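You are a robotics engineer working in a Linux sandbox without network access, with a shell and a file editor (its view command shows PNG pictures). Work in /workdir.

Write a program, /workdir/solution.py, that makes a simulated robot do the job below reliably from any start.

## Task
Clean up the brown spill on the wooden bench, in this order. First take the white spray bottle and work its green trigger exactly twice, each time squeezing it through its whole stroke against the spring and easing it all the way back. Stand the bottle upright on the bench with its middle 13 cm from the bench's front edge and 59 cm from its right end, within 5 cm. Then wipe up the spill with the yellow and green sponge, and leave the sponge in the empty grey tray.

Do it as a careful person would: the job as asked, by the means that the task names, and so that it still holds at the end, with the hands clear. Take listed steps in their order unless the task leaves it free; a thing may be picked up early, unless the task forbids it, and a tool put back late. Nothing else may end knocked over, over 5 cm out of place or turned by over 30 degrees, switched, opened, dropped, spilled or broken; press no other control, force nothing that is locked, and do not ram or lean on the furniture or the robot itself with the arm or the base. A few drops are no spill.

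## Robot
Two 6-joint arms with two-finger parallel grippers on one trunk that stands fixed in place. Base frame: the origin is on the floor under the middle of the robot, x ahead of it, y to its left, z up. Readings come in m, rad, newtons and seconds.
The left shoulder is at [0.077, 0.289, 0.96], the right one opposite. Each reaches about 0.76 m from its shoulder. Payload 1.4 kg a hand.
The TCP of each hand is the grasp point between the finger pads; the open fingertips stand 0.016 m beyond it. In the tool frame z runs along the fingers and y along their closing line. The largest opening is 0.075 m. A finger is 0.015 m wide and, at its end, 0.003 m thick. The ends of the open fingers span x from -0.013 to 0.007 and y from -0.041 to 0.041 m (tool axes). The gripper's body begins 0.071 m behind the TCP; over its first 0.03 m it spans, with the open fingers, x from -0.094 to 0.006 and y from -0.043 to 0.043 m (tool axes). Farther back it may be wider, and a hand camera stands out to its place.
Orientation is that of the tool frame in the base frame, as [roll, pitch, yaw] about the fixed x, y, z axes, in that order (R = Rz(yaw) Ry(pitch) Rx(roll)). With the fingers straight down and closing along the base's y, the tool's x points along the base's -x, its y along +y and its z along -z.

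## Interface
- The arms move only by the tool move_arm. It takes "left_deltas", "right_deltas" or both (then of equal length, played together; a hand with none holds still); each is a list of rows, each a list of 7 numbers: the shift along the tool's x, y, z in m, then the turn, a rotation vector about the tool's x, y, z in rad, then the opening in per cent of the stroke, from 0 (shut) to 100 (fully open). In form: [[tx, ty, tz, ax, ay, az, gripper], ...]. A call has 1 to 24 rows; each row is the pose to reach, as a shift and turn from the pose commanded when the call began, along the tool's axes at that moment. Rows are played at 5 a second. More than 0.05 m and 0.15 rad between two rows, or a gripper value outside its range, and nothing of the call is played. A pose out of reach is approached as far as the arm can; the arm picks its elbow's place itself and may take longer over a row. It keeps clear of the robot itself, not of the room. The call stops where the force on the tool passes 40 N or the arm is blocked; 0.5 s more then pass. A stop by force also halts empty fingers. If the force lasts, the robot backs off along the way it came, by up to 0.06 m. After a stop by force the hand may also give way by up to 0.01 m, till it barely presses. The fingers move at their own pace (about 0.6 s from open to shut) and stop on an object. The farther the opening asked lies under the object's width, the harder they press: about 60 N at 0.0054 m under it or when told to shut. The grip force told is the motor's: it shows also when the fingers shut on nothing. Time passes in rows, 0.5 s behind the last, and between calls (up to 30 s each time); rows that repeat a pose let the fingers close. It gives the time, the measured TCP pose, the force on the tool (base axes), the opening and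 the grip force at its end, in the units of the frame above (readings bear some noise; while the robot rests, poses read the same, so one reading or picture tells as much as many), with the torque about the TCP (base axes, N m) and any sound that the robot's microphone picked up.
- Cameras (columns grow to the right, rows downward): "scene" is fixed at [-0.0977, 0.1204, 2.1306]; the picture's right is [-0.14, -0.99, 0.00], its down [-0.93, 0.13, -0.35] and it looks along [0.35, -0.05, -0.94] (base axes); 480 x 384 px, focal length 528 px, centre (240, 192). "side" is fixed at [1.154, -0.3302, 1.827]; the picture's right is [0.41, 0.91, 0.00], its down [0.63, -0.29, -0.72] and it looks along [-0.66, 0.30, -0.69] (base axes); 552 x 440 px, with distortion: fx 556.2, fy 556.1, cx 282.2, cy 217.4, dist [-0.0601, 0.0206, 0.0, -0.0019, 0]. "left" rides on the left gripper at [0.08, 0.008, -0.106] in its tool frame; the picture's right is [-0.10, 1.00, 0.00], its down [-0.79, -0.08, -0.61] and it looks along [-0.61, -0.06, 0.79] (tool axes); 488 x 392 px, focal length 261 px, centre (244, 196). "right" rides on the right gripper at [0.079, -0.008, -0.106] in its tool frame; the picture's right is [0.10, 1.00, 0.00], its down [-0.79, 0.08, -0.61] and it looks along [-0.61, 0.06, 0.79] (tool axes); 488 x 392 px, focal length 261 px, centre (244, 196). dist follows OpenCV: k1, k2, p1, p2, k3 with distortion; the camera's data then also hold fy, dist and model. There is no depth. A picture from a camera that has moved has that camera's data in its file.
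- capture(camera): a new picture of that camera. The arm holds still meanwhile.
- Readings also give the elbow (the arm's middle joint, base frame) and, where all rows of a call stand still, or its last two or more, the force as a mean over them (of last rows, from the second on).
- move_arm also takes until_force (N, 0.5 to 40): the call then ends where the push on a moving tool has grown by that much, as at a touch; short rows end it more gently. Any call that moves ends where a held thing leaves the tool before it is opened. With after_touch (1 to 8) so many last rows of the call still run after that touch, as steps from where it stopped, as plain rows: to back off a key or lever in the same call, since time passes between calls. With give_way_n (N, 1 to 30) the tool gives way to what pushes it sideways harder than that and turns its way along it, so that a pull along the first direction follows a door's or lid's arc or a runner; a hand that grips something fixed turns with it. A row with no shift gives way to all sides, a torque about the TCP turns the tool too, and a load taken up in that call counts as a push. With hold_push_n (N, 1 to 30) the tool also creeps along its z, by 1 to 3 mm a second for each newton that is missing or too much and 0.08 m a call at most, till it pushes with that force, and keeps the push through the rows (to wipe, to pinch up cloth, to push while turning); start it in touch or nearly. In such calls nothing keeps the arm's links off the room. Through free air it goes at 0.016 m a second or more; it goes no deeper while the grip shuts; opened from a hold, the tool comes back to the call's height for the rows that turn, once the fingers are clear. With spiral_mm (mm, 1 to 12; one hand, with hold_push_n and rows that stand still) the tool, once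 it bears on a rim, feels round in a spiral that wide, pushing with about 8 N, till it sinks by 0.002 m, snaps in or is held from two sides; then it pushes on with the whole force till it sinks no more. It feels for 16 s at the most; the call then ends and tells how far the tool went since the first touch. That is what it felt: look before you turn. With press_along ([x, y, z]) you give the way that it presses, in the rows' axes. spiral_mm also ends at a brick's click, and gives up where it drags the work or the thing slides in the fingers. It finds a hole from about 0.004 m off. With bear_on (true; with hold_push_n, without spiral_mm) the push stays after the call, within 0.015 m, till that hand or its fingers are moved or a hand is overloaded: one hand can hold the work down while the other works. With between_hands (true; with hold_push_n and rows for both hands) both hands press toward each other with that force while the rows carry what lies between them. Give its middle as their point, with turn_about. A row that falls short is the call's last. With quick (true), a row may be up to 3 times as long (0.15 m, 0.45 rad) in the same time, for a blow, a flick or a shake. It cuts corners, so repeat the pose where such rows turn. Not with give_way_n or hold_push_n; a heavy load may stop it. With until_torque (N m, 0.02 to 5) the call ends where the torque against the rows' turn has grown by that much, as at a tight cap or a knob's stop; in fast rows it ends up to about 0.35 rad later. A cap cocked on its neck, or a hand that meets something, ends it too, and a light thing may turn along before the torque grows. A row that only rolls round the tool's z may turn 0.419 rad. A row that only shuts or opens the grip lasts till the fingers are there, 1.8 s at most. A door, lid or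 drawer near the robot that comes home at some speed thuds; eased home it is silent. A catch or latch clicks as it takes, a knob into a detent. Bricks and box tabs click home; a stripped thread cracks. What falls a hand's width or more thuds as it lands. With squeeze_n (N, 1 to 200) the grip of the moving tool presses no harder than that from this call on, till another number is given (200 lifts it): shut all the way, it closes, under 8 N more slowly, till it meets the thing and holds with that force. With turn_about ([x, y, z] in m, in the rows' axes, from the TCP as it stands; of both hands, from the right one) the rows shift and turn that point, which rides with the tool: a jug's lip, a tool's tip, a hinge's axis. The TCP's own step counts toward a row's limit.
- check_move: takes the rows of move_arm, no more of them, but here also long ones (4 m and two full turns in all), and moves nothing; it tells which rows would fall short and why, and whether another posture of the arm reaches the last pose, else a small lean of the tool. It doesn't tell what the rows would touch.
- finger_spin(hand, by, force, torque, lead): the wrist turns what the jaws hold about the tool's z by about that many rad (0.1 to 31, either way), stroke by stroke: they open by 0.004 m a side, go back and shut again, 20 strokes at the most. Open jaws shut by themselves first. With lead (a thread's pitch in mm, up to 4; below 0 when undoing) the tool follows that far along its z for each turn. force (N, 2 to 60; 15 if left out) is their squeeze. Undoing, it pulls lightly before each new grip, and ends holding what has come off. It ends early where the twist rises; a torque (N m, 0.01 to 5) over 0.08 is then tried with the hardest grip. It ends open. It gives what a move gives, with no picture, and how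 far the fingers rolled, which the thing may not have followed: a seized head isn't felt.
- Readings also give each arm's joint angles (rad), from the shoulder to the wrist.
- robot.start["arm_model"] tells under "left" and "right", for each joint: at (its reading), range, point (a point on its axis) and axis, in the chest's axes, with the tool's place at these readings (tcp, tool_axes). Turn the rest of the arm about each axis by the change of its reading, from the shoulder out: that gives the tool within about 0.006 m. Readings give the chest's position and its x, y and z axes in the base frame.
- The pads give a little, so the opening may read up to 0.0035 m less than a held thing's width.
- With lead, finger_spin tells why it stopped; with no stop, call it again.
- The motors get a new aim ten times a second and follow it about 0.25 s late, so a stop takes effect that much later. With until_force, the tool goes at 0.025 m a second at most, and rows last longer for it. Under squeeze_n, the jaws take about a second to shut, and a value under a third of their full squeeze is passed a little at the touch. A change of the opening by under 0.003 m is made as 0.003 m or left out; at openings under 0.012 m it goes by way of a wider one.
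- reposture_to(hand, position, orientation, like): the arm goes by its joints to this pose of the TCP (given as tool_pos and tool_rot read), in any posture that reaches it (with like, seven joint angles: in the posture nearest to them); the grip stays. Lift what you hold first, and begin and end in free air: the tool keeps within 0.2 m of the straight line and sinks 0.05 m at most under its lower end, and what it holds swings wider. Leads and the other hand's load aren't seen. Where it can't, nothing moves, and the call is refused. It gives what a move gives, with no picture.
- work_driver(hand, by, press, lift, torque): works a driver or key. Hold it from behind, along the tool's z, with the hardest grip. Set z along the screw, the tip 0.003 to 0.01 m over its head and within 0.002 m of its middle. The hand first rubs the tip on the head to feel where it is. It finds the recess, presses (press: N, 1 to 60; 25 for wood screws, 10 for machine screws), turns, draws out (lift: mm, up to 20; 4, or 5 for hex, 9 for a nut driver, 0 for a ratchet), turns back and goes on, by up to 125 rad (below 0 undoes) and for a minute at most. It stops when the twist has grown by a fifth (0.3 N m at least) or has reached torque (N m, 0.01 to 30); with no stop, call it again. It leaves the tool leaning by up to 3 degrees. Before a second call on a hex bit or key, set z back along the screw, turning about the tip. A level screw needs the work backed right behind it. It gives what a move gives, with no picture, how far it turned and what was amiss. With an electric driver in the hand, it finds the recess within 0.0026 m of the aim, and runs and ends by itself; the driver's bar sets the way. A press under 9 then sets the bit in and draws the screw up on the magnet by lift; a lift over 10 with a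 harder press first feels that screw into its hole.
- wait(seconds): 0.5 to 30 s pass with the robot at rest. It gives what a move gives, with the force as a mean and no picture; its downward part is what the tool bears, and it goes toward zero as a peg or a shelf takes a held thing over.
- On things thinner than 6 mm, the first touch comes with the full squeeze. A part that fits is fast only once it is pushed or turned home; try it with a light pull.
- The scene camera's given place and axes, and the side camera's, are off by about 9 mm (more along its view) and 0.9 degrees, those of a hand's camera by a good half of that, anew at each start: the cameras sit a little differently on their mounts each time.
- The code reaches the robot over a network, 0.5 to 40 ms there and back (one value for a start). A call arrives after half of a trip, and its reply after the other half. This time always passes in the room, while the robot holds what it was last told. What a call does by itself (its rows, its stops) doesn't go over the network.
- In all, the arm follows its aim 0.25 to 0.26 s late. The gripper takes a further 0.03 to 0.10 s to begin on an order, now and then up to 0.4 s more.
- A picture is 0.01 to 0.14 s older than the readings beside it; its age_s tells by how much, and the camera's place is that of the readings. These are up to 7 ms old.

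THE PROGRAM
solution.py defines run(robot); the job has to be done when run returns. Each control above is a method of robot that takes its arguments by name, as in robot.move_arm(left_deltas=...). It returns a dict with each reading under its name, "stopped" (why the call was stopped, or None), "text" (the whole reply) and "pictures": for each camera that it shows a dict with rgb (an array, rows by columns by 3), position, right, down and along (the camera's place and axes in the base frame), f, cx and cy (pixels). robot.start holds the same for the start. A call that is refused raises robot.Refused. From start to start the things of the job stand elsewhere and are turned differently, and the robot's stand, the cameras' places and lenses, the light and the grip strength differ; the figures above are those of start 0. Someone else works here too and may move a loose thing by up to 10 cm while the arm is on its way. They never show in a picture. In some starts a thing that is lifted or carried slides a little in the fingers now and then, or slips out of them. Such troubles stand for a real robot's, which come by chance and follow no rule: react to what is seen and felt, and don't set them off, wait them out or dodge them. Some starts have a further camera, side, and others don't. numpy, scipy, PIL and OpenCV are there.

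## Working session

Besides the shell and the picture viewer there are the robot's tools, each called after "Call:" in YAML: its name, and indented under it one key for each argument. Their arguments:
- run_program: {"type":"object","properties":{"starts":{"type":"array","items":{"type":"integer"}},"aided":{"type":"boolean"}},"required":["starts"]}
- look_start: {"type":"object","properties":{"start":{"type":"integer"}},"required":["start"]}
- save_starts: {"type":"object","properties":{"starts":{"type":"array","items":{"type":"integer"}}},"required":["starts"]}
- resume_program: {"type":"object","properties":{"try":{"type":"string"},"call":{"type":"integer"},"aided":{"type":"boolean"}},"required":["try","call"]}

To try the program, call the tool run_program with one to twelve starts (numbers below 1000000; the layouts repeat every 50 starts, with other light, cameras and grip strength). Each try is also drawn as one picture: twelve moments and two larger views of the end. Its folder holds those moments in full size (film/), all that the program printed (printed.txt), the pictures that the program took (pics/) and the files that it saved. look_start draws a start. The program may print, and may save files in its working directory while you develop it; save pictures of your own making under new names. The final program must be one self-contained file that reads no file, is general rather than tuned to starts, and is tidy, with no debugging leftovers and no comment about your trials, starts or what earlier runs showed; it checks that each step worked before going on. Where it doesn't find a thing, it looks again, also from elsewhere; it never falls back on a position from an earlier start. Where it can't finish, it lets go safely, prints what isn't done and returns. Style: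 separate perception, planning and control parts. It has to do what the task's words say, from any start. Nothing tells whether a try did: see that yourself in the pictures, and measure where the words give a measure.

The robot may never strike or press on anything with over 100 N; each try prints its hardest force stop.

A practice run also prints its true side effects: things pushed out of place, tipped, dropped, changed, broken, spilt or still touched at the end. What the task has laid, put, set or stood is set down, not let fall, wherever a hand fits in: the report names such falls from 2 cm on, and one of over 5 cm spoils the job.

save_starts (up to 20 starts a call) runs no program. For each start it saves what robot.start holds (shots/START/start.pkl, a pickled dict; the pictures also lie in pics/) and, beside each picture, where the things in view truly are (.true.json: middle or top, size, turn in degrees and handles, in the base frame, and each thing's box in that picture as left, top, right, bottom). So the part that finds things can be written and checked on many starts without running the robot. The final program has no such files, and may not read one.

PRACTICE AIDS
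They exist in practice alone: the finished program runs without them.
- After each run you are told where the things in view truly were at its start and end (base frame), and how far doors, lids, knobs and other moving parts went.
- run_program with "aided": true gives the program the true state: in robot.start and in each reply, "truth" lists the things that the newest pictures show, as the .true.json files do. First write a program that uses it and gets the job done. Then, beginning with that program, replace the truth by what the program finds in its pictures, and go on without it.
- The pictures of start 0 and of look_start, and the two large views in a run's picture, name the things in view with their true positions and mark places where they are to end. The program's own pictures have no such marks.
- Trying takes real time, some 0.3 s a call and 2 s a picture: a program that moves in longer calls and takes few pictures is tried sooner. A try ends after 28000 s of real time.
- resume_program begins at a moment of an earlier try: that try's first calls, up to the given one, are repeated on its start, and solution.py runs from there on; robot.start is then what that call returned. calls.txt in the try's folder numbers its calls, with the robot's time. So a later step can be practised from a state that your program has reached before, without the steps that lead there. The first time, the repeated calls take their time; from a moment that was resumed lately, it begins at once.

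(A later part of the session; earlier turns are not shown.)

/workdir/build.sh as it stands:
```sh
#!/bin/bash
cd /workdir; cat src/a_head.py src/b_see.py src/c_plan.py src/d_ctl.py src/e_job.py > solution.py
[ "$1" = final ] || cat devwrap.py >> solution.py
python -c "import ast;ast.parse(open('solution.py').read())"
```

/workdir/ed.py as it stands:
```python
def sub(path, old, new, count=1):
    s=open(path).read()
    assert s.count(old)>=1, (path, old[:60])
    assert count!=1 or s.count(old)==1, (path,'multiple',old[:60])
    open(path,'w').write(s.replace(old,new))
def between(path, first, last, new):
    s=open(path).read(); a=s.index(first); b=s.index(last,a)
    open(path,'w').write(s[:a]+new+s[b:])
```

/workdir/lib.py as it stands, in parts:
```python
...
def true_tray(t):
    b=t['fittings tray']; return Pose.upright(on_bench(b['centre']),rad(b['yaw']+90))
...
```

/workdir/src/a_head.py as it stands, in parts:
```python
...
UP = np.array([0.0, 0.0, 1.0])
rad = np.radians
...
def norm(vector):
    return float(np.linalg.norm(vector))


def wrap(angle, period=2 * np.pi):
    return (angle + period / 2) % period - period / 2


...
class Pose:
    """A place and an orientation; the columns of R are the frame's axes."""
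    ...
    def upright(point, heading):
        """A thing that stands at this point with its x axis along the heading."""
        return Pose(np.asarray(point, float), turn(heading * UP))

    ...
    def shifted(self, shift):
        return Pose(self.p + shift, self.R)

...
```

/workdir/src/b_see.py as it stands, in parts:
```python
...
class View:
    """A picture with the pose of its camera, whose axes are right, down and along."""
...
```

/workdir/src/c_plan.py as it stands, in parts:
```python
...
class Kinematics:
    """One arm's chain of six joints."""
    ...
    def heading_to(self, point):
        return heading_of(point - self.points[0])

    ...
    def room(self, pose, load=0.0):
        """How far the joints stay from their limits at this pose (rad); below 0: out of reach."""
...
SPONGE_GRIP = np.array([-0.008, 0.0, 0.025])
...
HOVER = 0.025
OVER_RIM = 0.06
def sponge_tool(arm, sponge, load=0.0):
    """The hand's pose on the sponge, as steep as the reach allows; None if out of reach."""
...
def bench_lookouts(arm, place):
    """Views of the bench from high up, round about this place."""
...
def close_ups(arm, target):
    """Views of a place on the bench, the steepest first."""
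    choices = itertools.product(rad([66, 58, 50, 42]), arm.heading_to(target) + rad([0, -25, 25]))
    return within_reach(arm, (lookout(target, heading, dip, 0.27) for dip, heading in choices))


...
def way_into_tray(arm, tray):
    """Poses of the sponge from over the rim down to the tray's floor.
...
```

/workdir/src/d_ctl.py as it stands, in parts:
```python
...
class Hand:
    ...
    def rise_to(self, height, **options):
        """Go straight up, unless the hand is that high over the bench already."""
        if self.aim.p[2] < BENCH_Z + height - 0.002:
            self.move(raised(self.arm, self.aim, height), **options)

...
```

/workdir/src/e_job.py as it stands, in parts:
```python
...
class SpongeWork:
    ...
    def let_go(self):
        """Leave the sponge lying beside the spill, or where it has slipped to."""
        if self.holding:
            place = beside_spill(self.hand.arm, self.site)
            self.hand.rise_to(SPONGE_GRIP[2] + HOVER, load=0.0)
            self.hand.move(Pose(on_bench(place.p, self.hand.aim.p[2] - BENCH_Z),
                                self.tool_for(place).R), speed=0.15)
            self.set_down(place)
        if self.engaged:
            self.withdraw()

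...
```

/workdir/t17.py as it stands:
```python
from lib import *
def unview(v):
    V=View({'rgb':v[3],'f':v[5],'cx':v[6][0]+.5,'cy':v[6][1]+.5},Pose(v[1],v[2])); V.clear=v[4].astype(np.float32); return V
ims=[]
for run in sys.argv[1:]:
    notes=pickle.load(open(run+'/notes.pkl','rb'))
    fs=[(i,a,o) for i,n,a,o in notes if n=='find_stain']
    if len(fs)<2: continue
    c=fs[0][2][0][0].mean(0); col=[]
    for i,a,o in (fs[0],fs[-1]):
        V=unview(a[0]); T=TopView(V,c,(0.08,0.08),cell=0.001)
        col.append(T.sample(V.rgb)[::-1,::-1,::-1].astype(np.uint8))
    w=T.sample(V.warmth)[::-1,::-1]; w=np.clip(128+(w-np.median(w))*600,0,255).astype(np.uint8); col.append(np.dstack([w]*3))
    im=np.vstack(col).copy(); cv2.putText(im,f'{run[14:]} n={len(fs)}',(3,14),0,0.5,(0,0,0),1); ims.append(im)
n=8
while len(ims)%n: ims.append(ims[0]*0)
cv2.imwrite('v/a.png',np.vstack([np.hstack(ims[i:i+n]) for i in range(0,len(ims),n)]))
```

```bash
cd /workdir && python - <<'EOF'
from ed import *
sub('src/e_job.py','self.hand.rise_to(SPONGE_GRIP[2] + HOVER, load=0.0)','self.hand.rise_to(SPONGE_GRIP[2] + OVER_RIM, load=0.0)')
EOF
cat > t28.py <<'EOF'
from lib import *
import json
for s in range(50):
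    st=pickle.load(open(f'shots/{s}/start.pkl','rb'))
    chest = Pose(np.array(st["chest position"]), np.array(st["chest axes"]).T)
    arm=Kinematics(st['arm_model']['left'],chest)
    t={}
    for f in glob.glob(f'shots/{s}/**/*.true.json',recursive=True):
        d=json.load(open(f))
        for x in (d if isinstance(d,list) else d.get('things',[])): t[x['name']]=x
    if 'fittings tray' not in t: print(s,'no tray',list(t)); continue
    tray=true_tray(t); way=way_into_tray(arm,tray)
    tools=[sponge_tool(arm,p) for p in way]
    print(s,np.round(tray.p[:2],2),'h %.0f cross %.0f'%(np.degrees(way[-1].heading),abs(np.degrees(wrap(way[-1].heading-tray.heading,np.pi)))),[t and round(np.degrees(-np.arcsin(t.R[2,2]))) for t in tools],[t and round(arm.room(t),2) for t in tools],'lookouts',len(list(bench_lookouts(arm,tray.p))),len(list(close_ups(arm,tray.p))))
EOF
python t28.py
```

```text
0 [0.4  0.39] h -32 cross 1 [60, 60] [0.85, 0.79] lookouts 12 11
1 [0.53 0.36] h -26 cross 0 [60, 60] [1.03, 1.03] lookouts 12 12
2 [0.5  0.35] h 46 cross 1 [60, 60] [1.17, 1.18] lookouts 12 12
3 [0.46 0.34] h 29 cross 1 [60, 60] [0.95, 0.9] lookouts 12 12
4 [0.54 0.42] h 17 cross 0 [60, 60] [1.25, 1.25] lookouts 12 12
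5 [0.5  0.45] h 64 cross 1 [60, 60] [1.08, 1.14] lookouts 12 12
6 [0.62 0.38] h 60 cross 1 [60, 60] [0.55, 0.63] lookouts 12 12
7 [0.38 0.28] h -3 cross 1 [60, 60] [0.57, 0.51] lookouts 12 11
8 [0.43 0.35] h -58 cross 1 [60, 60] [0.81, 0.81] lookouts 12 12
9 [0.56 0.36] h 70 cross 0 [60, 60] [0.71, 0.88] lookouts 12 12
10 [0.51 0.34] h 33 cross 1 [60, 60] [1.21, 1.16] lookouts 12 12
11 [0.58 0.27] h -78 cross 2 [60, 60] [0.44, 0.61] lookouts 12 12
12 [0.43 0.35] h -65 cross 1 [60, 60] [0.69, 0.69] lookouts 12 12
13 [0.49 0.31] h -11 cross 1 [60, 60] [1.09, 1.04] lookouts 12 12
14 [0.48 0.36] h 56 cross 0 [60, 60] [1.12, 1.12] lookouts 12 12
15 [0.46 0.34] h 2 cross 0 [60, 60] [0.94, 0.89] lookouts 12 12
16 [0.47 0.38] h 53 cross 1 [60, 60] [1.13, 1.08] lookouts 12 12
17 [0.49 0.3 ] h -6 cross 90 [40, 40, 40, 60] [0.64, 0.62, 0.53, 0.93] lookouts 12 12
18 [0.55 0.41] h 33 cross 1 [60, 60] [1.17, 1.21] lookouts 12 12
19 [0.41 0.3 ] h -27 cross 0 [60, 60] [0.74, 0.69] lookouts 12 11
20 [0.48 0.41] h 12 cross 1 [60, 60] [1.09, 1.04] lookouts 12 12
21 [0.51 0.27] h 71 cross 1 [60, 60] [0.66, 0.66] lookouts 12 12
22 [0.49 0.38] h 32 cross 1 [60, 60] [1.12, 1.07] lookouts 12 12
23 [0.42 0.3 ] h -3 cross 89 [40, 40, 40, 60] [0.36, 0.34, 0.26, 0.62] lookouts 12 12
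24 [0.54 0.4 ] h 48 cross 1 [60, 60] [1.1, 1.21] lookouts 12 12
25 [0.57 0.36] h 1 cross 1 [60, 60] [1.19, 1.18] lookouts 12 12
26 [0.44 0.39] h -56 cross 1 [60, 60] [0.76, 0.76] lookouts 12 12
27 [0.47 0.33] h 16 cross 89 [40, 40, 40, 60] [0.58, 0.56, 0.48, 0.86] lookouts 12 12
28 [0.55 0.45] h -40 cross 0 [60, 60] [0.77, 0.88] lookouts 12 12
29 [0.52 0.38] h 52 cross 0 [60, 60] [1.1, 1.16] lookouts 12 12
30 [0.44 0.38] h -36 cross 0 [60, 60] [0.92, 0.92] lookouts 12 12
31 [0.57 0.37] h 56 cross 1 [60, 60] [0.89, 1.05] lookouts 12 12
32 [0.42 0.3 ] h 67 cross 1 [60, 60] [0.8, 0.8] lookouts 12 12
33 [0.44 0.26] h -18 cross 1 [60, 60] [0.84, 0.79] lookouts 12 12
34 [0.45 0.33] h 16 cross 1 [60, 60] [0.9, 0.86] lookouts 12 12
35 [0.57 0.41] h 15 cross 90 [40, 40, 40, 60] [1.08, 1.06, 0.96, 1.21] lookouts 12 12
36 [0.51 0.26] h -14 cross 89 [40, 40, 40, 60] [0.77, 0.75, 0.66, 1.07] lookouts 12 12
37 [0.55 0.4 ] h -55 cross 0 [60, 60] [0.71, 0.84] lookouts 12 12
38 [0.42 0.29] h 1 cross 1 [60, 60] [0.74, 0.69] lookouts 12 12
39 [0.55 0.29] h 8 cross 89 [40, 40, 40, 60] [0.95, 0.93, 0.84, 1.28] lookouts 12 12
40 [0.49 0.32] h -6 cross 89 [40, 40, 40, 60] [0.68, 0.66, 0.57, 0.97] lookouts 12 12
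41 [0.46 0.38] h 15 cross 89 [40, 40, 40, 60] [0.56, 0.54, 0.46, 0.84] lookouts 12 12
42 [0.5  0.43] h 91 cross 1 [60, 60] [0.66, 0.66] lookouts 12 12
43 [0.52 0.44] h 13 cross 1 [60, 60] [1.29, 1.25] lookouts 12 12
44 [0.5  0.32] h 65 cross 0 [60, 60] [0.9, 0.9] lookouts 12 12
45 [0.52 0.28] h -24 cross 1 [60, 60] [1.13, 1.13] lookouts 12 12
46 [0.45 0.4 ] h 62 cross 1 [60, 60] [1.07, 1.02] lookouts 12 12
47 [0.48 0.31] h -17 cross 1 [60, 60] [1.05, 1.0] lookouts 12 12
48 [0.51 0.34] h -19 cross 1 [60, 60] [1.11, 1.11] lookouts 12 12
49 [0.53 0.46] h -50 cross 1 [60, 60] [0.67, 0.79] lookouts 12 12
```

```bash
cd /workdir && cat > t29.py <<'EOF'
from lib import *
st=pickle.load(open(f'shots/0/start.pkl','rb'))
chest = Pose(np.array(st["chest position"]), np.array(st["chest axes"]).T)
arm=Kinematics(st['arm_model']['left'],chest)
for y in (0.25,0.35,0.47):
  for x in (0.36,0.42,0.5,0.55,0.58,0.6,0.62,0.65):
    s=f'{x} {y}: '
    for off in (-100,-90,-75,-60,60,75,90,100):
        p=np.array([x,y,0.724]); t=sponge_tool(arm,Pose.upright(p,arm.heading_to(p)+rad(off)))
        s+= '   --    ' if t is None else ' %2d/%.2f '%(round(np.degrees(-np.arcsin(t.R[2,2]))),min(arm.room(t),arm.room(t.shifted(0.06*UP))))
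    print(s)
EOF
python t29.py
```

```text
0.36 0.25:  60/0.10  60/0.29  60/0.59  60/0.67  60/0.67  60/0.59  60/0.29  60/0.10 
0.42 0.25:  60/0.13  60/0.32  60/0.62  60/0.85  60/0.93  60/0.62  60/0.32  60/0.13 
0.5 0.25:  60/0.16  60/0.35  60/0.65  60/0.86  60/0.94  60/0.65  60/0.35  60/0.16 
0.55 0.25:  60/0.10  60/0.30  60/0.57  60/0.81  60/0.81  60/0.57  60/0.30  60/0.10 
0.58 0.25:    --       --     60/0.43  60/0.70  60/0.70  60/0.43    --       --    
0.6 0.25:    --       --     60/0.22  60/0.61  60/0.61  60/0.22    --       --    
0.62 0.25:    --       --       --     60/0.32  60/0.33    --       --       --    
0.65 0.25:    --       --       --     48/0.09  48/0.10    --       --       --    
0.36 0.35:  60/0.10  60/0.29  60/0.59  60/0.67  60/0.67  60/0.59  60/0.29  60/0.10 
0.42 0.35:  60/0.13  60/0.32  60/0.62  60/0.85  60/0.93  60/0.62  60/0.32  60/0.13 
0.5 0.35:  60/0.16  60/0.35  60/0.65  60/0.86  60/0.94  60/0.65  60/0.35  60/0.16 
0.55 0.35:  60/0.10  60/0.30  60/0.57  60/0.81  60/0.81  60/0.57  60/0.30  60/0.10 
0.58 0.35:    --       --     60/0.43  60/0.70  60/0.70  60/0.43    --       --    
0.6 0.35:    --       --     60/0.22  60/0.60  60/0.61  60/0.22    --       --    
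0.62 0.35:    --       --       --     60/0.32  60/0.33    --       --       --    
0.65 0.35:    --       --       --     48/0.09  48/0.10    --       --       --    
0.36 0.47:  60/0.12  60/0.31  60/0.61  60/0.85  60/0.85  60/0.61  60/0.31  60/0.12 
0.42 0.47:  60/0.14  60/0.34  60/0.64  60/0.86  60/0.94  60/0.64  60/0.34  60/0.14 
0.5 0.47:  60/0.17  60/0.36  60/0.64  60/0.86  60/0.87  60/0.64  60/0.36  60/0.17 
0.55 0.47:    --     60/0.08  60/0.45  60/0.71  60/0.71  60/0.45  60/0.08    --    
0.58 0.47:    --       --     57/0.12  60/0.56  60/0.56  57/0.12    --       --    
0.6 0.47:    --       --       --     60/0.23  60/0.23    --       --       --    
0.62 0.47:    --       --       --     51/0.16  51/0.16    --       --       --    
0.65 0.47:    --       --       --       --       --       --       --       --    
```

```bash
cd /workdir && ./build.sh
```

```text
(no output)
```

Call:
run_program:
  starts: [17,23,35,36,39,40,41,43,44,45,47,48]
  aided: true

```text
start 17: the program ran to its end; ended at 245 s after 128 calls; force stops 0; side effects: none; picture: runs/028_start17/film.png
truly, at the start (base frame, m): spray bottle trigger middle [0.471, -0.161, 0.945], turned to -0.0 degrees (shut 0.0, open 20.0); spray bottle middle [0.435, -0.153, 0.855], turned 167.0 degrees; bench front strip top [0.5, 0.05, 0.72], turned -90.0 degrees; sponge middle [0.522, 0.162, 0.736]; fittings tray middle [0.486, 0.298, 0.742], turned 174.0 degrees
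truly, at the end (base frame, m): spray bottle trigger middle [0.509, -0.266, 0.945], turned to -0.0 degrees (shut 0.0, open 20.0); spray bottle middle [0.473, -0.26, 0.855], turned 170.0 degrees; bench front strip top [0.5, 0.05, 0.72], turned -90.0 degrees; sponge middle [0.477, 0.301, 0.74]; fittings tray middle [0.477, 0.3, 0.742], turned 174.0 degrees
truly, parts that move: spray bottle trigger turns from 0 (shut) to 20 (open) degrees: -0 at the start, -0 to 20 on the way, -0 at the end; screwdriver reverse button slides from 0 (shut) to 3 (open) mm: -0 at the start, -0 to -0 on the way, -0 at the end; screwdriver forward button slides from 0 (shut) to 3 (open) mm: -0 at the start, -0 to -0 on the way, -0 at the end; screwdriver bit holder turns from 0 (shut) to 360 (open) degrees: 0 at the start, 0 to 0 on the way, 0 at the end
The job is done.

start 23: the program ran to its end; ended at 292 s after 153 calls; force stops 0; side effects: none; picture: runs/028_start23/film.png
truly, at the start (base frame, m): spray bottle trigger middle [0.41, -0.185, 0.945], turned to -0.0 degrees (shut 0.0, open 20.0); spray bottle middle [0.406, -0.149, 0.855], turned 96.0 degrees; bench front strip top [0.45, 0.05, 0.72], turned -90.0 degrees; sponge middle [0.451, 0.133, 0.736]; fittings tray middle [0.42, 0.297, 0.742], turned -2.0 degrees
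truly, at the end (base frame, m): spray bottle trigger middle [0.469, -0.256, 0.945], turned to -0.0 degrees (shut 0.0, open 20.0); spray bottle middle [0.433, -0.249, 0.855], turned 170.0 degrees; bench front strip top [0.45, 0.05, 0.72], turned -90.0 degrees; sponge middle [0.412, 0.299, 0.74]; fittings tray middle [0.41, 0.297, 0.742], turned -3.0 degrees
truly, parts that move: spray bottle trigger turns from 0 (shut) to 20 (open) degrees: -0 at the start, -0 to 20 on the way, -0 at the end; screwdriver reverse button slides from 0 (shut) to 3 (open) mm: -0 at the start, -0 to -0 on the way, -0 at the end; screwdriver forward button slides from 0 (shut) to 3 (open) mm: -0 at the start, -0 to -0 on the way, -0 at the end; screwdriver bit holder turns from 0 (shut) to 360 (open) degrees: 0 at the start, 0 to 0 on the way, 0 at the end
The job is done.

start 35: the program ran to its end; ended at 287 s after 147 calls; force stops 0; side effects: none; picture: runs/028_start35/film.png
truly, at the start (base frame, m): spray bottle trigger middle [0.431, -0.124, 0.945], turned to -0.0 degrees (shut 0.0, open 20.0); spray bottle middle [0.463, -0.143, 0.855], turned -31.0 degrees; bench front strip top [0.5, 0.05, 0.72], turned -90.0 degrees; sponge middle [0.427, 0.169, 0.736]; fittings tray middle [0.57, 0.413, 0.742], turned 15.0 degrees
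truly, at the end (base frame, m): spray bottle trigger middle [0.523, -0.266, 0.945], turned to -0.0 degrees (shut 0.0, open 20.0); spray bottle middle [0.487, -0.26, 0.855], turned 170.0 degrees; bench front strip top [0.5, 0.05, 0.72], turned -90.0 degrees; sponge middle [0.563, 0.411, 0.74]; fittings tray middle [0.56, 0.411, 0.742], turned 16.0 degrees
truly, parts that move: spray bottle trigger turns from 0 (shut) to 20 (open) degrees: -0 at the start, -0 to 20 on the way, -0 at the end; screwdriver reverse button slides from 0 (shut) to 3 (open) mm: -0 at the start, -0 to -0 on the way, -0 at the end; screwdriver forward button slides from 0 (shut) to 3 (open) mm: -0 at the start, -0 to -0 on the way, -0 at the end; screwdriver bit holder turns from 0 (shut) to 360 (open) degrees: 0 at the start, 0 to 0 on the way, 0 at the end
The job is done.

start 36: the program ran to its end; ended at 248 s after 127 calls; force stops 0; side effects: none; picture: runs/028_start36/film.png
truly, at the start (base frame, m): spray bottle trigger middle [0.545, -0.195, 0.945], turned to -0.0 degrees (shut 0.0, open 20.0); spray bottle middle [0.508, -0.201, 0.855], turned -171.0 degrees; bench front strip top [0.5, 0.0, 0.72], turned -90.0 degrees; sponge middle [0.458, 0.097, 0.736]; fittings tray middle [0.512, 0.261, 0.742], turned 167.0 degrees
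truly, at the end (base frame, m): spray bottle trigger middle [0.52, -0.324, 0.945], turned to -0.0 degrees (shut 0.0, open 20.0); spray bottle middle [0.486, -0.312, 0.855], turned 161.0 degrees; bench front strip top [0.5, 0.0, 0.72], turned -90.0 degrees; sponge middle [0.5, 0.267, 0.74]; fittings tray middle [0.501, 0.263, 0.742], turned 167.0 degrees
truly, parts that move: spray bottle trigger turns from 0 (shut) to 20 (open) degrees: -0 at the start, -0 to 20 on the way, -0 at the end; screwdriver reverse button slides from 0 (shut) to 3 (open) mm: -0 at the start, -0 to -0 on the way, -0 at the end; screwdriver forward button slides from 0 (shut) to 3 (open) mm: -0 at the start, -0 to -0 on the way, -0 at the end; screwdriver bit holder turns from 0 (shut) to 360 (open) degrees: 0 at the start, 0 to 0 on the way, 0 at the end
The job is done.

start 39: the program ran to its end; ended at 287 s after 148 calls; force stops 0; side effects: none; picture: runs/028_start39/film.png
truly, at the start (base frame, m): spray bottle trigger middle [0.436, -0.122, 0.945], turned to -0.0 degrees (shut 0.0, open 20.0); spray bottle middle [0.458, -0.151, 0.855], turned -52.0 degrees; bench front strip top [0.5, 0.05, 0.72], turned -90.0 degrees; sponge middle [0.483, 0.123, 0.736]; fittings tray middle [0.553, 0.294, 0.742], turned 7.0 degrees
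truly, at the end (base frame, m): spray bottle trigger middle [0.532, -0.242, 0.945], turned to -0.0 degrees (shut 0.0, open 20.0); spray bottle middle [0.496, -0.243, 0.855], turned -180.0 degrees; bench front strip top [0.5, 0.05, 0.72], turned -90.0 degrees; sponge middle [0.542, 0.292, 0.74]; fittings tray middle [0.541, 0.293, 0.742], turned 6.0 degrees
truly, parts that move: spray bottle trigger turns from 0 (shut) to 20 (open) degrees: -0 at the start, -0 to 20 on the way, -0 at the end; screwdriver reverse button slides from 0 (shut) to 3 (open) mm: -0 at the start, -0 to -0 on the way, -0 at the end; screwdriver forward button slides from 0 (shut) to 3 (open) mm: -0 at the start, -0 to -0 on the way, -0 at the end; screwdriver bit holder turns from 0 (shut) to 360 (open) degrees: 0 at the start, 0 to 0 on the way, 0 at the end
The job is done.

start 40: the program ran to its end; ended at 289 s after 151 calls; force stops 0; side effects: none; picture: runs/028_start40/film.png
truly, at the start (base frame, m): spray bottle trigger middle [0.495, -0.19, 0.945], turned to -0.0 degrees (shut 0.0, open 20.0); spray bottle middle [0.508, -0.155, 0.855], turned 69.0 degrees; bench front strip top [0.5, 0.05, 0.72], turned -90.0 degrees; sponge middle [0.417, 0.137, 0.736]; fittings tray middle [0.493, 0.325, 0.742], turned 173.0 degrees
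truly, at the end (base frame, m): spray bottle trigger middle [0.515, -0.258, 0.945], turned to -0.0 degrees (shut 0.0, open 20.0); spray bottle middle [0.479, -0.252, 0.855], turned 171.0 degrees; bench front strip top [0.5, 0.05, 0.72], turned -90.0 degrees; sponge middle [0.482, 0.329, 0.74]; fittings tray middle [0.48, 0.326, 0.742], turned 175.0 degrees
truly, parts that move: spray bottle trigger turns from 0 (shut) to 20 (open) degrees: -0 at the start, -0 to 20 on the way, -0 at the end; screwdriver reverse button slides from 0 (shut) to 3 (open) mm: -0 at the start, -0 to -0 on the way, -0 at the end; screwdriver forward button slides from 0 (shut) to 3 (open) mm: -0 at the start, -0 to -0 on the way, -0 at the end; screwdriver bit holder turns from 0 (shut) to 360 (open) degrees: 0 at the start, 0 to 0 on the way, 0 at the end
The job is done.

start 41: the program ran to its end; ended at 249 s after 127 calls; force stops 0; side effects: none; picture: runs/028_start41/film.png
truly, at the start (base frame, m): spray bottle trigger middle [0.444, -0.104, 0.945], turned to -0.0 degrees (shut 0.0, open 20.0); spray bottle middle [0.412, -0.086, 0.855], turned 151.0 degrees; bench front strip top [0.45, 0.1, 0.72], turned -90.0 degrees; sponge middle [0.398, 0.223, 0.736]; fittings tray middle [0.46, 0.384, 0.742], turned -166.0 degrees; screwdriver battery middle [0.671, 0.36, 0.741], turned 8.0 degrees
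truly, at the end (base frame, m): spray bottle trigger middle [0.466, -0.202, 0.945], turned to -0.0 degrees (shut 0.0, open 20.0); spray bottle middle [0.429, -0.202, 0.855], turned -180.0 degrees; bench front strip top [0.45, 0.1, 0.72], turned -90.0 degrees; sponge middle [0.453, 0.384, 0.74]; fittings tray middle [0.452, 0.382, 0.742], turned -166.0 degrees
truly, parts that move: spray bottle trigger turns from 0 (shut) to 20 (open) degrees: -0 at the start, -0 to 20 on the way, -0 at the end; screwdriver reverse button slides from 0 (shut) to 3 (open) mm: -0 at the start, -0 to -0 on the way, -0 at the end; screwdriver forward button slides from 0 (shut) to 3 (open) mm: -0 at the start, -0 to -0 on the way, -0 at the end; screwdriver bit holder turns from 0 (shut) to 360 (open) degrees: 0 at the start, 0 to 0 on the way, 0 at the end
The job is done.

start 43: the program ran to its end; ended at 237 s after 123 calls; force stops 0; side effects: none; picture: runs/028_start43/film.png
truly, at the start (base frame, m): spray bottle trigger middle [0.588, -0.067, 0.945], turned to -0.0 degrees (shut 0.0, open 20.0); spray bottle middle [0.568, -0.098, 0.855], turned -123.0 degrees; bench front strip top [0.5, 0.1, 0.72], turned -90.0 degrees; sponge middle [0.452, 0.184, 0.736]; fittings tray middle [0.516, 0.435, 0.742], turned -76.0 degrees
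truly, at the end (base frame, m): spray bottle trigger middle [0.534, -0.195, 0.945], turned to -0.0 degrees (shut 0.0, open 20.0); spray bottle middle [0.498, -0.201, 0.855], turned -170.0 degrees; bench front strip top [0.5, 0.1, 0.72], turned -90.0 degrees; sponge middle [0.52, 0.437, 0.74]; fittings tray middle [0.516, 0.435, 0.742], turned -76.0 degrees
truly, parts that move: spray bottle trigger turns from 0 (shut) to 20 (open) degrees: -0 at the start, -0 to 20 on the way, -0 at the end; screwdriver reverse button slides from 0 (shut) to 3 (open) mm: -0 at the start, -0 to -0 on the way, -0 at the end; screwdriver forward button slides from 0 (shut) to 3 (open) mm: -0 at the start, -0 to -0 on the way, -0 at the end; screwdriver bit holder turns from 0 (shut) to 360 (open) degrees: 0 at the start, 0 to 0 on the way, 0 at the end
The job is done.

start 44: the program ran to its end; ended at 243 s after 128 calls; force stops 0; side effects: none; picture: runs/028_start44/film.png
truly, at the start (base frame, m): spray bottle trigger middle [0.433, -0.163, 0.945], turned to -0.0 degrees (shut 0.0, open 20.0); spray bottle middle [0.413, -0.194, 0.855], turned -122.0 degrees; bench front strip top [0.5, 0.0, 0.72], turned -90.0 degrees; sponge middle [0.482, 0.097, 0.736]; fittings tray middle [0.498, 0.317, 0.742], turned -25.0 degrees
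truly, at the end (base frame, m): spray bottle trigger middle [0.532, -0.318, 0.945], turned to -0.0 degrees (shut 0.0, open 20.0); spray bottle middle [0.495, -0.312, 0.855], turned 170.0 degrees; bench front strip top [0.5, 0.0, 0.72], turned -90.0 degrees; sponge middle [0.497, 0.324, 0.74]; fittings tray middle [0.497, 0.317, 0.742], turned -26.0 degrees
truly, parts that move: spray bottle trigger turns from 0 (shut) to 20 (open) degrees: -0 at the start, -0 to 20 on the way, -0 at the end; screwdriver reverse button slides from 0 (shut) to 3 (open) mm: -0 at the start, -0 to -0 on the way, -0 at the end; screwdriver forward button slides from 0 (shut) to 3 (open) mm: -0 at the start, -0 to -0 on the way, -0 at the end; screwdriver bit holder turns from 0 (shut) to 360 (open) degrees: 0 at the start, 0 to 0 on the way, 0 at the end
The job is done.

start 45: the program ran to its end; ended at 289 s after 147 calls; force stops 0; side effects: none; picture: runs/028_start45/film.png
truly, at the start (base frame, m): spray bottle trigger middle [0.456, -0.15, 0.945], turned to -0.0 degrees (shut 0.0, open 20.0); spray bottle middle [0.48, -0.122, 0.855], turned 49.0 degrees; bench front strip top [0.55, 0.05, 0.72], turned -90.0 degrees; sponge middle [0.495, 0.112, 0.736]; fittings tray middle [0.523, 0.278, 0.742], turned -113.0 degrees
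truly, at the end (base frame, m): spray bottle trigger middle [0.565, -0.257, 0.945], turned to -0.0 degrees (shut 0.0, open 20.0); spray bottle middle [0.528, -0.258, 0.855], turned -180.0 degrees; bench front strip top [0.55, 0.05, 0.72], turned -90.0 degrees; sponge middle [0.522, 0.277, 0.74]; fittings tray middle [0.523, 0.278, 0.742], turned -113.0 degrees
truly, parts that move: spray bottle trigger turns from 0 (shut) to 20 (open) degrees: -0 at the start, -0 to 20 on the way, -0 at the end; screwdriver reverse button slides from 0 (shut) to 3 (open) mm: -0 at the start, -0 to -0 on the way, -0 at the end; screwdriver forward button slides from 0 (shut) to 3 (open) mm: -0 at the start, -0 to -0 on the way, -0 at the end; screwdriver bit holder turns from 0 (shut) to 360 (open) degrees: 0 at the start, 0 to 0 on the way, 0 at the end
The job is done.

start 47: the program ran to its end; ended at 282 s after 145 calls; force stops 0; side effects: none; picture: runs/028_start47/film.png
truly, at the start (base frame, m): spray bottle trigger middle [0.425, -0.163, 0.945], turned to -0.0 degrees (shut 0.0, open 20.0); spray bottle middle [0.447, -0.134, 0.855], turned 53.0 degrees; bench front strip top [0.45, 0.05, 0.72], turned -90.0 degrees; sponge middle [0.375, 0.159, 0.736]; fittings tray middle [0.483, 0.308, 0.742], turned -106.0 degrees
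truly, at the end (base frame, m): spray bottle trigger middle [0.47, -0.258, 0.945], turned to -0.0 degrees (shut 0.0, open 20.0); spray bottle middle [0.434, -0.251, 0.855], turned 170.0 degrees; bench front strip top [0.45, 0.05, 0.72], turned -90.0 degrees; sponge middle [0.491, 0.306, 0.74]; fittings tray middle [0.483, 0.308, 0.742], turned -106.0 degrees
truly, parts that move: spray bottle trigger turns from 0 (shut) to 20 (open) degrees: -0 at the start, -0 to 20 on the way, -0 at the end; screwdriver reverse button slides from 0 (shut) to 3 (open) mm: -0 at the start, -0 to -0 on the way, -0 at the end; screwdriver forward button slides from 0 (shut) to 3 (open) mm: -0 at the start, -0 to -0 on the way, -0 at the end; screwdriver bit holder turns from 0 (shut) to 360 (open) degrees: 0 at the start, 0 to 0 on the way, 0 at the end
The job is done.

start 48: the program ran to its end; ended at 243 s after 123 calls; force stops 0; side effects: none; picture: runs/028_start48/film.png
truly, at the start (base frame, m): spray bottle trigger middle [0.597, -0.145, 0.945], turned to -0.0 degrees (shut 0.0, open 20.0); spray bottle middle [0.563, -0.131, 0.855], turned 157.0 degrees; bench front strip top [0.5, 0.1, 0.72], turned -90.0 degrees; sponge middle [0.557, 0.187, 0.736]; fittings tray middle [0.512, 0.34, 0.742], turned 72.0 degrees
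truly, at the end (base frame, m): spray bottle trigger middle [0.523, -0.207, 0.945], turned to -0.0 degrees (shut 0.0, open 20.0); spray bottle middle [0.487, -0.208, 0.855], turned -179.0 degrees; bench front strip top [0.5, 0.1, 0.72], turned -90.0 degrees; sponge middle [0.512, 0.339, 0.74]; fittings tray middle [0.512, 0.34, 0.742], turned 72.0 degrees
truly, parts that move: spray bottle trigger turns from 0 (shut) to 20 (open) degrees: -0 at the start, -0 to 20 on the way, -0 at the end; screwdriver reverse button slides from 0 (shut) to 3 (open) mm: -0 at the start, -0 to -0 on the way, -0 at the end; screwdriver forward button slides from 0 (shut) to 3 (open) mm: -0 at the start, -0 to -0 on the way, -0 at the end; screwdriver bit holder turns from 0 (shut) to 360 (open) degrees: 0 at the start, 0 to 0 on the way, 0 at the end
The job is done.
```

```bash
cd /workdir && cat > t30.py <<'EOF'
import pickle,glob,sys,numpy as np
n=0
for run in sys.argv[1:]:
    try: log=pickle.load(open(run+'/log.pkl','rb'))
    except Exception: continue
    n+=1
    first={}; touched=set(); told=set()
    for i,(nm,k,r) in enumerate(log):
        if r.get('right_finger_force',0)>1: touched.add('spray bottle')
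        if r.get('left_finger_force',0)>1 and r['left_tool_pos'][2]<0.8: touched.add('sponge')
        for t in r.get('truth') or []:
            c=np.array(t.get('centre') or t.get('top'))
            if t['name'] in ('spray bottle trigger',) or t['name'] in touched: continue
            first.setdefault(t['name'],c)
            if np.linalg.norm(c-first[t['name']])>0.015 and t['name'] not in told:
                told.add(t['name']); print(run,i,t['name'],first[t['name']],c)
print(n,'runs')
EOF
python t30.py runs/0*; grep -l "left the tool" runs/*/printed.txt; python t17.py runs/027_* runs/028_*
```

```text
runs/009_start4/printed.txt
runs/011_start1/printed.txt
runs/012_start1/printed.txt
runs/013_start1/printed.txt
runs/022_start16/printed.txt
runs/023_start11/printed.txt
runs/023_start18/printed.txt
runs/023_start20/printed.txt
runs/026_start21/printed.txt
runs/026_start33/printed.txtTraceback (most recent call last):
  File "/workdir/t30.py", line 8, in <module>
    for i,(nm,k,r) in enumerate(log):
          ^^^^^^^^
ValueError: not enough values to unpack (expected 3, got 2)
```

View /workdir/v/a.png

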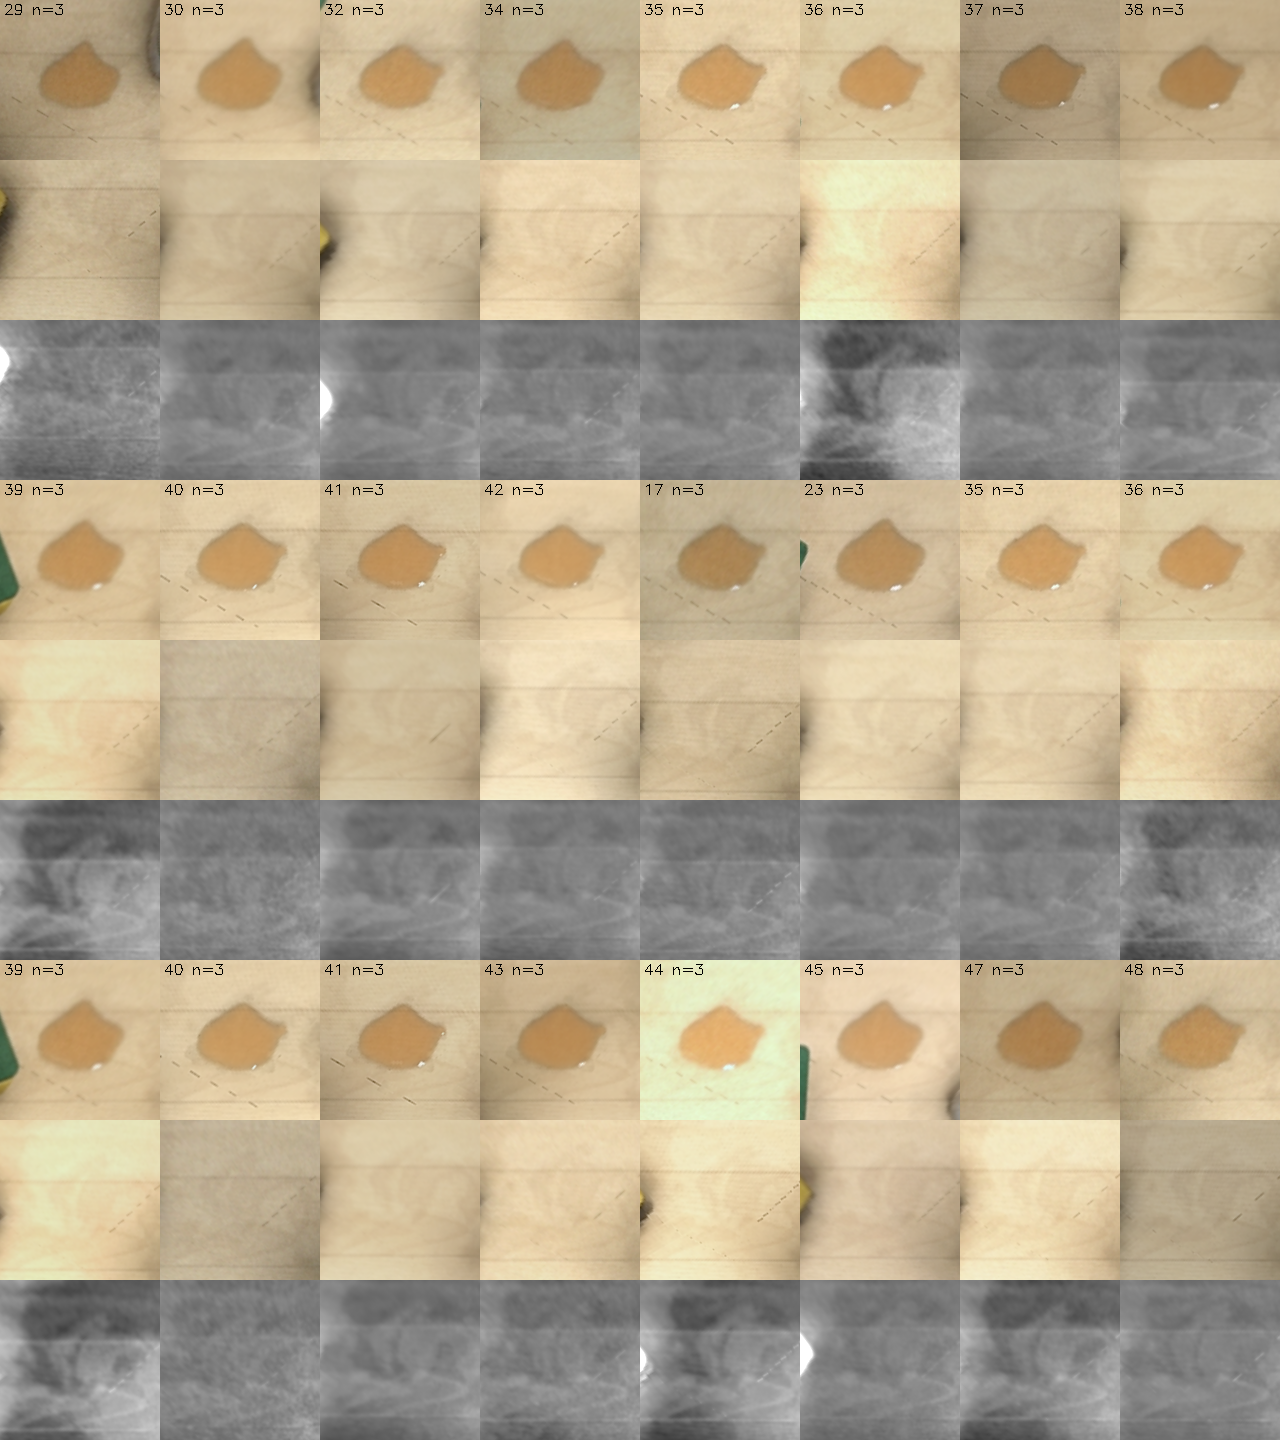

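```bash
cd /workdir && sed -i 's/    n+=1/    if len(log[0])!=3: continue\n    n+=1/' t30.py && python t30.py runs/0*; cat > t31.py <<'EOF'
from lib import *
def unview(v):
    V=View({'rgb':v[3],'f':v[5],'cx':v[6][0]+.5,'cy':v[6][1]+.5},Pose(v[1],v[2])); V.clear=v[4].astype(np.float32); return V
rows=[]
for run in sys.argv[1:]:
    try: notes=pickle.load(open(run+'/notes.pkl','rb'))
    except Exception: continue
    for i,n,a,o in notes:
        rgb=a[0][3]; top=rgb.reshape(-1,3).max(0)
        sat=((rgb[...,0]>=top[0]-2)&(rgb[...,2]<top[2]-25)).mean()
        rows.append((sat,run,i,n,o is not None,a[0] if sat>0.1 else None))
rows.sort(key=lambda r:-r[0])
print(len(rows),sum(r[0]>0.1 for r in rows))
ims=[];seen=collections.Counter()
for sat,run,i,n,ok,v in rows:
    if v is None or seen[run]>=2: continue
    seen[run]+=1
    print(round(sat,2),run,i,n,ok,v[3].reshape(-1,3).max(0))
    V=unview(v); m=np.dstack([V.grey,V.green,V.foam])*255
    ims.append(cv2.resize(np.vstack([V.rgb[...,::-1],m]).astype(np.uint8),None,fx=0.5,fy=0.5))
    if len(ims)==12: break
while len(ims)%6: ims.append(ims[0]*0)
cv2.imwrite('v/a.png',np.vstack([np.hstack(ims[i:i+6]) for i in range(0,len(ims),6)]))
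EOF
python t31.py runs/02[1-8]_*
```

```text
runs/009_start4 23 padded batten [ 0.8   -0.265  0.743] [0.8   0.095 0.743]
runs/010_start4 22 padded batten [ 0.8   -0.265  0.743] [0.8   0.095 0.743]
runs/013_start4 22 padded batten [ 0.8   -0.265  0.743] [0.8   0.095 0.743]
runs/014_start0 26 padded batten [0.75  0.045 0.743] [ 0.75  -0.315  0.743]
runs/014_start1 96 padded batten [ 0.8   -0.005  0.743] [ 0.8   -0.365  0.743]
runs/014_start25 19 padded batten [ 0.85  -0.365  0.743] [ 0.85  -0.005  0.743]
runs/014_start5 23 padded batten [ 0.85  -0.265  0.743] [0.85  0.095 0.743]
runs/014_start8 32 spray bottle [ 0.493 -0.165  0.855] [ 0.507 -0.155  0.858]
runs/014_start8 32 padded batten [ 0.75  -0.315  0.743] [0.75  0.045 0.743]
runs/021_start0 23 padded batten [0.75  0.045 0.743] [ 0.75  -0.315  0.743]
runs/021_start25 19 padded batten [ 0.85  -0.365  0.743] [ 0.85  -0.005  0.743]
runs/021_start3 28 padded batten [ 0.8   -0.005  0.743] [ 0.8   -0.365  0.743]
runs/021_start5 18 padded batten [ 0.85  -0.265  0.743] [0.85  0.095 0.743]
runs/021_start8 22 padded batten [ 0.75  -0.315  0.743] [0.75  0.045 0.743]
runs/021_start9 23 padded batten [0.85  0.045 0.743] [ 0.85  -0.315  0.743]
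runs/022_start0 26 padded batten [0.75  0.045 0.743] [ 0.75  -0.315  0.743]
runs/022_start10 26 padded batten [ 0.8   -0.315  0.743] [0.8   0.045 0.743]
runs/022_start11 24 padded batten [ 0.8   -0.365  0.743] [ 0.8   -0.005  0.743]
runs/022_start12 47 padded batten [ 0.8   -0.315  0.743] [0.8   0.045 0.743]
runs/022_start13 30 padded batten [ 0.8   -0.265  0.743] [0.8   0.095 0.743]
runs/022_start14 46 padded batten [ 0.8   -0.315  0.743] [0.8   0.045 0.743]
runs/022_start15 26 padded batten [ 0.75  -0.005  0.743] [ 0.75  -0.365  0.743]
runs/022_start16 20 padded batten [ 0.75  -0.315  0.743] [0.75  0.045 0.743]
runs/022_start17 44 padded batten [0.8   0.045 0.743] [ 0.8   -0.315  0.743]
runs/022_start2 29 padded batten [ 0.8   -0.265  0.743] [0.8   0.095 0.743]
runs/022_start6 26 padded batten [0.85  0.045 0.743] [ 0.85  -0.315  0.743]
runs/022_start7 18 padded batten [0.75  0.045 0.743] [ 0.75  -0.315  0.743]
runs/023_start11 24 padded batten [ 0.8   -0.365  0.743] [ 0.8   -0.005  0.743]
runs/023_start18 66 padded batten [ 0.85  -0.315  0.743] [0.85  0.045 0.743]
runs/023_start19 18 padded batten [ 0.75  -0.315  0.743] [0.75  0.045 0.743]
runs/023_start20 21 padded batten [ 0.75  -0.265  0.743] [0.75  0.095 0.743]
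runs/023_start21 24 padded batten [ 0.8   -0.365  0.743] [ 0.8   -0.005  0.743]
runs/023_start22 18 padded batten [ 0.8   -0.315  0.743] [0.8   0.045 0.743]
runs/023_start23 25 padded batten [ 0.75  -0.315  0.743] [0.75  0.045 0.743]
runs/023_start24 24 padded batten [ 0.85  -0.265  0.743] [0.85  0.095 0.743]
runs/023_start26 24 padded batten [ 0.8   -0.315  0.743] [0.8   0.045 0.743]
runs/023_start27 25 padded batten [0.8   0.045 0.743] [ 0.8   -0.315  0.743]
runs/023_start27 109 fittings tray [0.468 0.328 0.742] [0.483 0.332 0.742]
runs/023_start28 26 padded batten [ 0.8   -0.265  0.743] [0.8   0.095 0.743]
runs/023_start6 26 padded batten [0.85  0.045 0.743] [ 0.85  -0.315  0.743]
runs/024_start20 23 padded batten [ 0.75  -0.265  0.743] [0.75  0.095 0.743]
runs/024_start70 21 padded batten [ 0.75  -0.265  0.743] [0.75  0.095 0.743]
runs/026_start0 25 padded batten [0.75  0.045 0.743] [ 0.75  -0.315  0.743]
runs/026_start11 24 padded batten [ 0.8   -0.365  0.743] [ 0.8   -0.005  0.743]
runs/026_start20 23 padded batten [ 0.75  -0.265  0.743] [0.75  0.095 0.743]
runs/026_start21 24 padded batten [ 0.8   -0.365  0.743] [ 0.8   -0.005  0.743]
runs/026_start25 19 padded batten [ 0.85  -0.365  0.743] [ 0.85  -0.005  0.743]
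runs/026_start27 25 padded batten [0.8   0.045 0.743] [ 0.8   -0.315  0.743]
runs/026_start29 18 padded batten [ 0.85  -0.265  0.743] [0.85  0.095 0.743]
runs/026_start31 23 padded batten [ 0.8   -0.265  0.743] [0.8   0.095 0.743]
runs/026_start33 18 padded batten [ 0.75  -0.365  0.743] [ 0.75  -0.005  0.743]
runs/026_start46 23 padded batten [ 0.75  -0.315  0.743] [0.75  0.045 0.743]
runs/026_start5 18 padded batten [ 0.85  -0.265  0.743] [0.85  0.095 0.743]
runs/026_start6 26 padded batten [0.85  0.045 0.743] [ 0.85  -0.315  0.743]
runs/027_start29 18 padded batten [ 0.85  -0.265  0.743] [0.85  0.095 0.743]
runs/027_start30 18 padded batten [0.8   0.045 0.743] [ 0.8   -0.315  0.743]
runs/027_start32 19 padded batten [ 0.75  -0.005  0.743] [ 0.75  -0.365  0.743]
runs/027_start34 18 padded batten [ 0.8   -0.315  0.743] [0.8   0.045 0.743]
runs/027_start35 22 padded batten [ 0.8   -0.315  0.743] [0.8   0.045 0.743]
runs/027_start36 24 padded batten [ 0.8   -0.365  0.743] [ 0.8   -0.005  0.743]
runs/027_start37 25 padded batten [0.8   0.095 0.743] [ 0.8   -0.265  0.743]
runs/027_start38 18 padded batten [ 0.75  -0.315  0.743] [0.75  0.045 0.743]
runs/027_start39 24 padded batten [ 0.8   -0.315  0.743] [0.8   0.045 0.743]
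runs/027_start40 46 padded batten [0.8   0.045 0.743] [ 0.8   -0.315  0.743]
runs/027_start41 23 padded batten [ 0.75  -0.265  0.743] [0.75  0.095 0.743]
runs/027_start42 21 padded batten [ 0.8   -0.315  0.743] [0.8   0.045 0.743]
runs/028_start17 40 padded batten [ 0.8   -0.315  0.743] [0.8   0.045 0.743]
runs/028_start23 23 padded batten [ 0.75  -0.315  0.743] [0.75  0.045 0.743]
runs/028_start23 138 fittings tray [0.42  0.297 0.742] [0.404 0.297 0.742]
runs/028_start35 22 padded batten [ 0.8   -0.315  0.743] [0.8   0.045 0.743]
runs/028_start36 24 padded batten [ 0.8   -0.365  0.743] [ 0.8   -0.005  0.743]
runs/028_start39 24 padded batten [ 0.8   -0.315  0.743] [0.8   0.045 0.743]
runs/028_start39 133 fittings tray [0.553 0.294 0.742] [0.537 0.293 0.742]
runs/028_start40 42 padded batten [0.8   0.045 0.743] [ 0.8   -0.315  0.743]
runs/028_start40 136 fittings tray [0.493 0.325 0.742] [0.476 0.326 0.742]
runs/028_start41 24 padded batten [ 0.75  -0.265  0.743] [0.75  0.095 0.743]
runs/028_start43 18 padded batten [ 0.8   -0.265  0.743] [0.8   0.095 0.743]
runs/028_start44 46 padded batten [ 0.8   -0.365  0.743] [ 0.8   -0.005  0.743]
runs/028_start45 31 padded batten [0.85  0.045 0.743] [ 0.85  -0.315  0.743]
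runs/028_start47 23 padded batten [0.75  0.045 0.743] [ 0.75  -0.315  0.743]
runs/028_start48 18 padded batten [ 0.8   -0.265  0.743] [0.8   0.095 0.743]
85 runs
1768 90
0.21 runs/022_start11 190 find_sponge True [234 254 255]
0.21 runs/023_start11 119 track_sponge True [234 254 255]
0.2 runs/028_start47 6 find_corner True [246 248 255]
0.19 runs/027_start39 6 find_corner True [232 251 255]
0.19 runs/028_start39 6 find_corner True [232 251 255]
0.19 runs/028_start44 83 track_sponge True [231 253 255]
0.19 runs/028_start35 100 track_sponge True [245 253 255]
0.19 runs/027_start35 102 track_sponge True [245 253 255]
0.19 runs/028_start44 121 find_tray True [231 253 255]
0.18 runs/022_start11 84 find_sponge True [234 254 255]
0.18 runs/023_start11 191 track_sponge True [234 254 255]
0.18 runs/027_start35 91 find_stain True [245 253 255]
```

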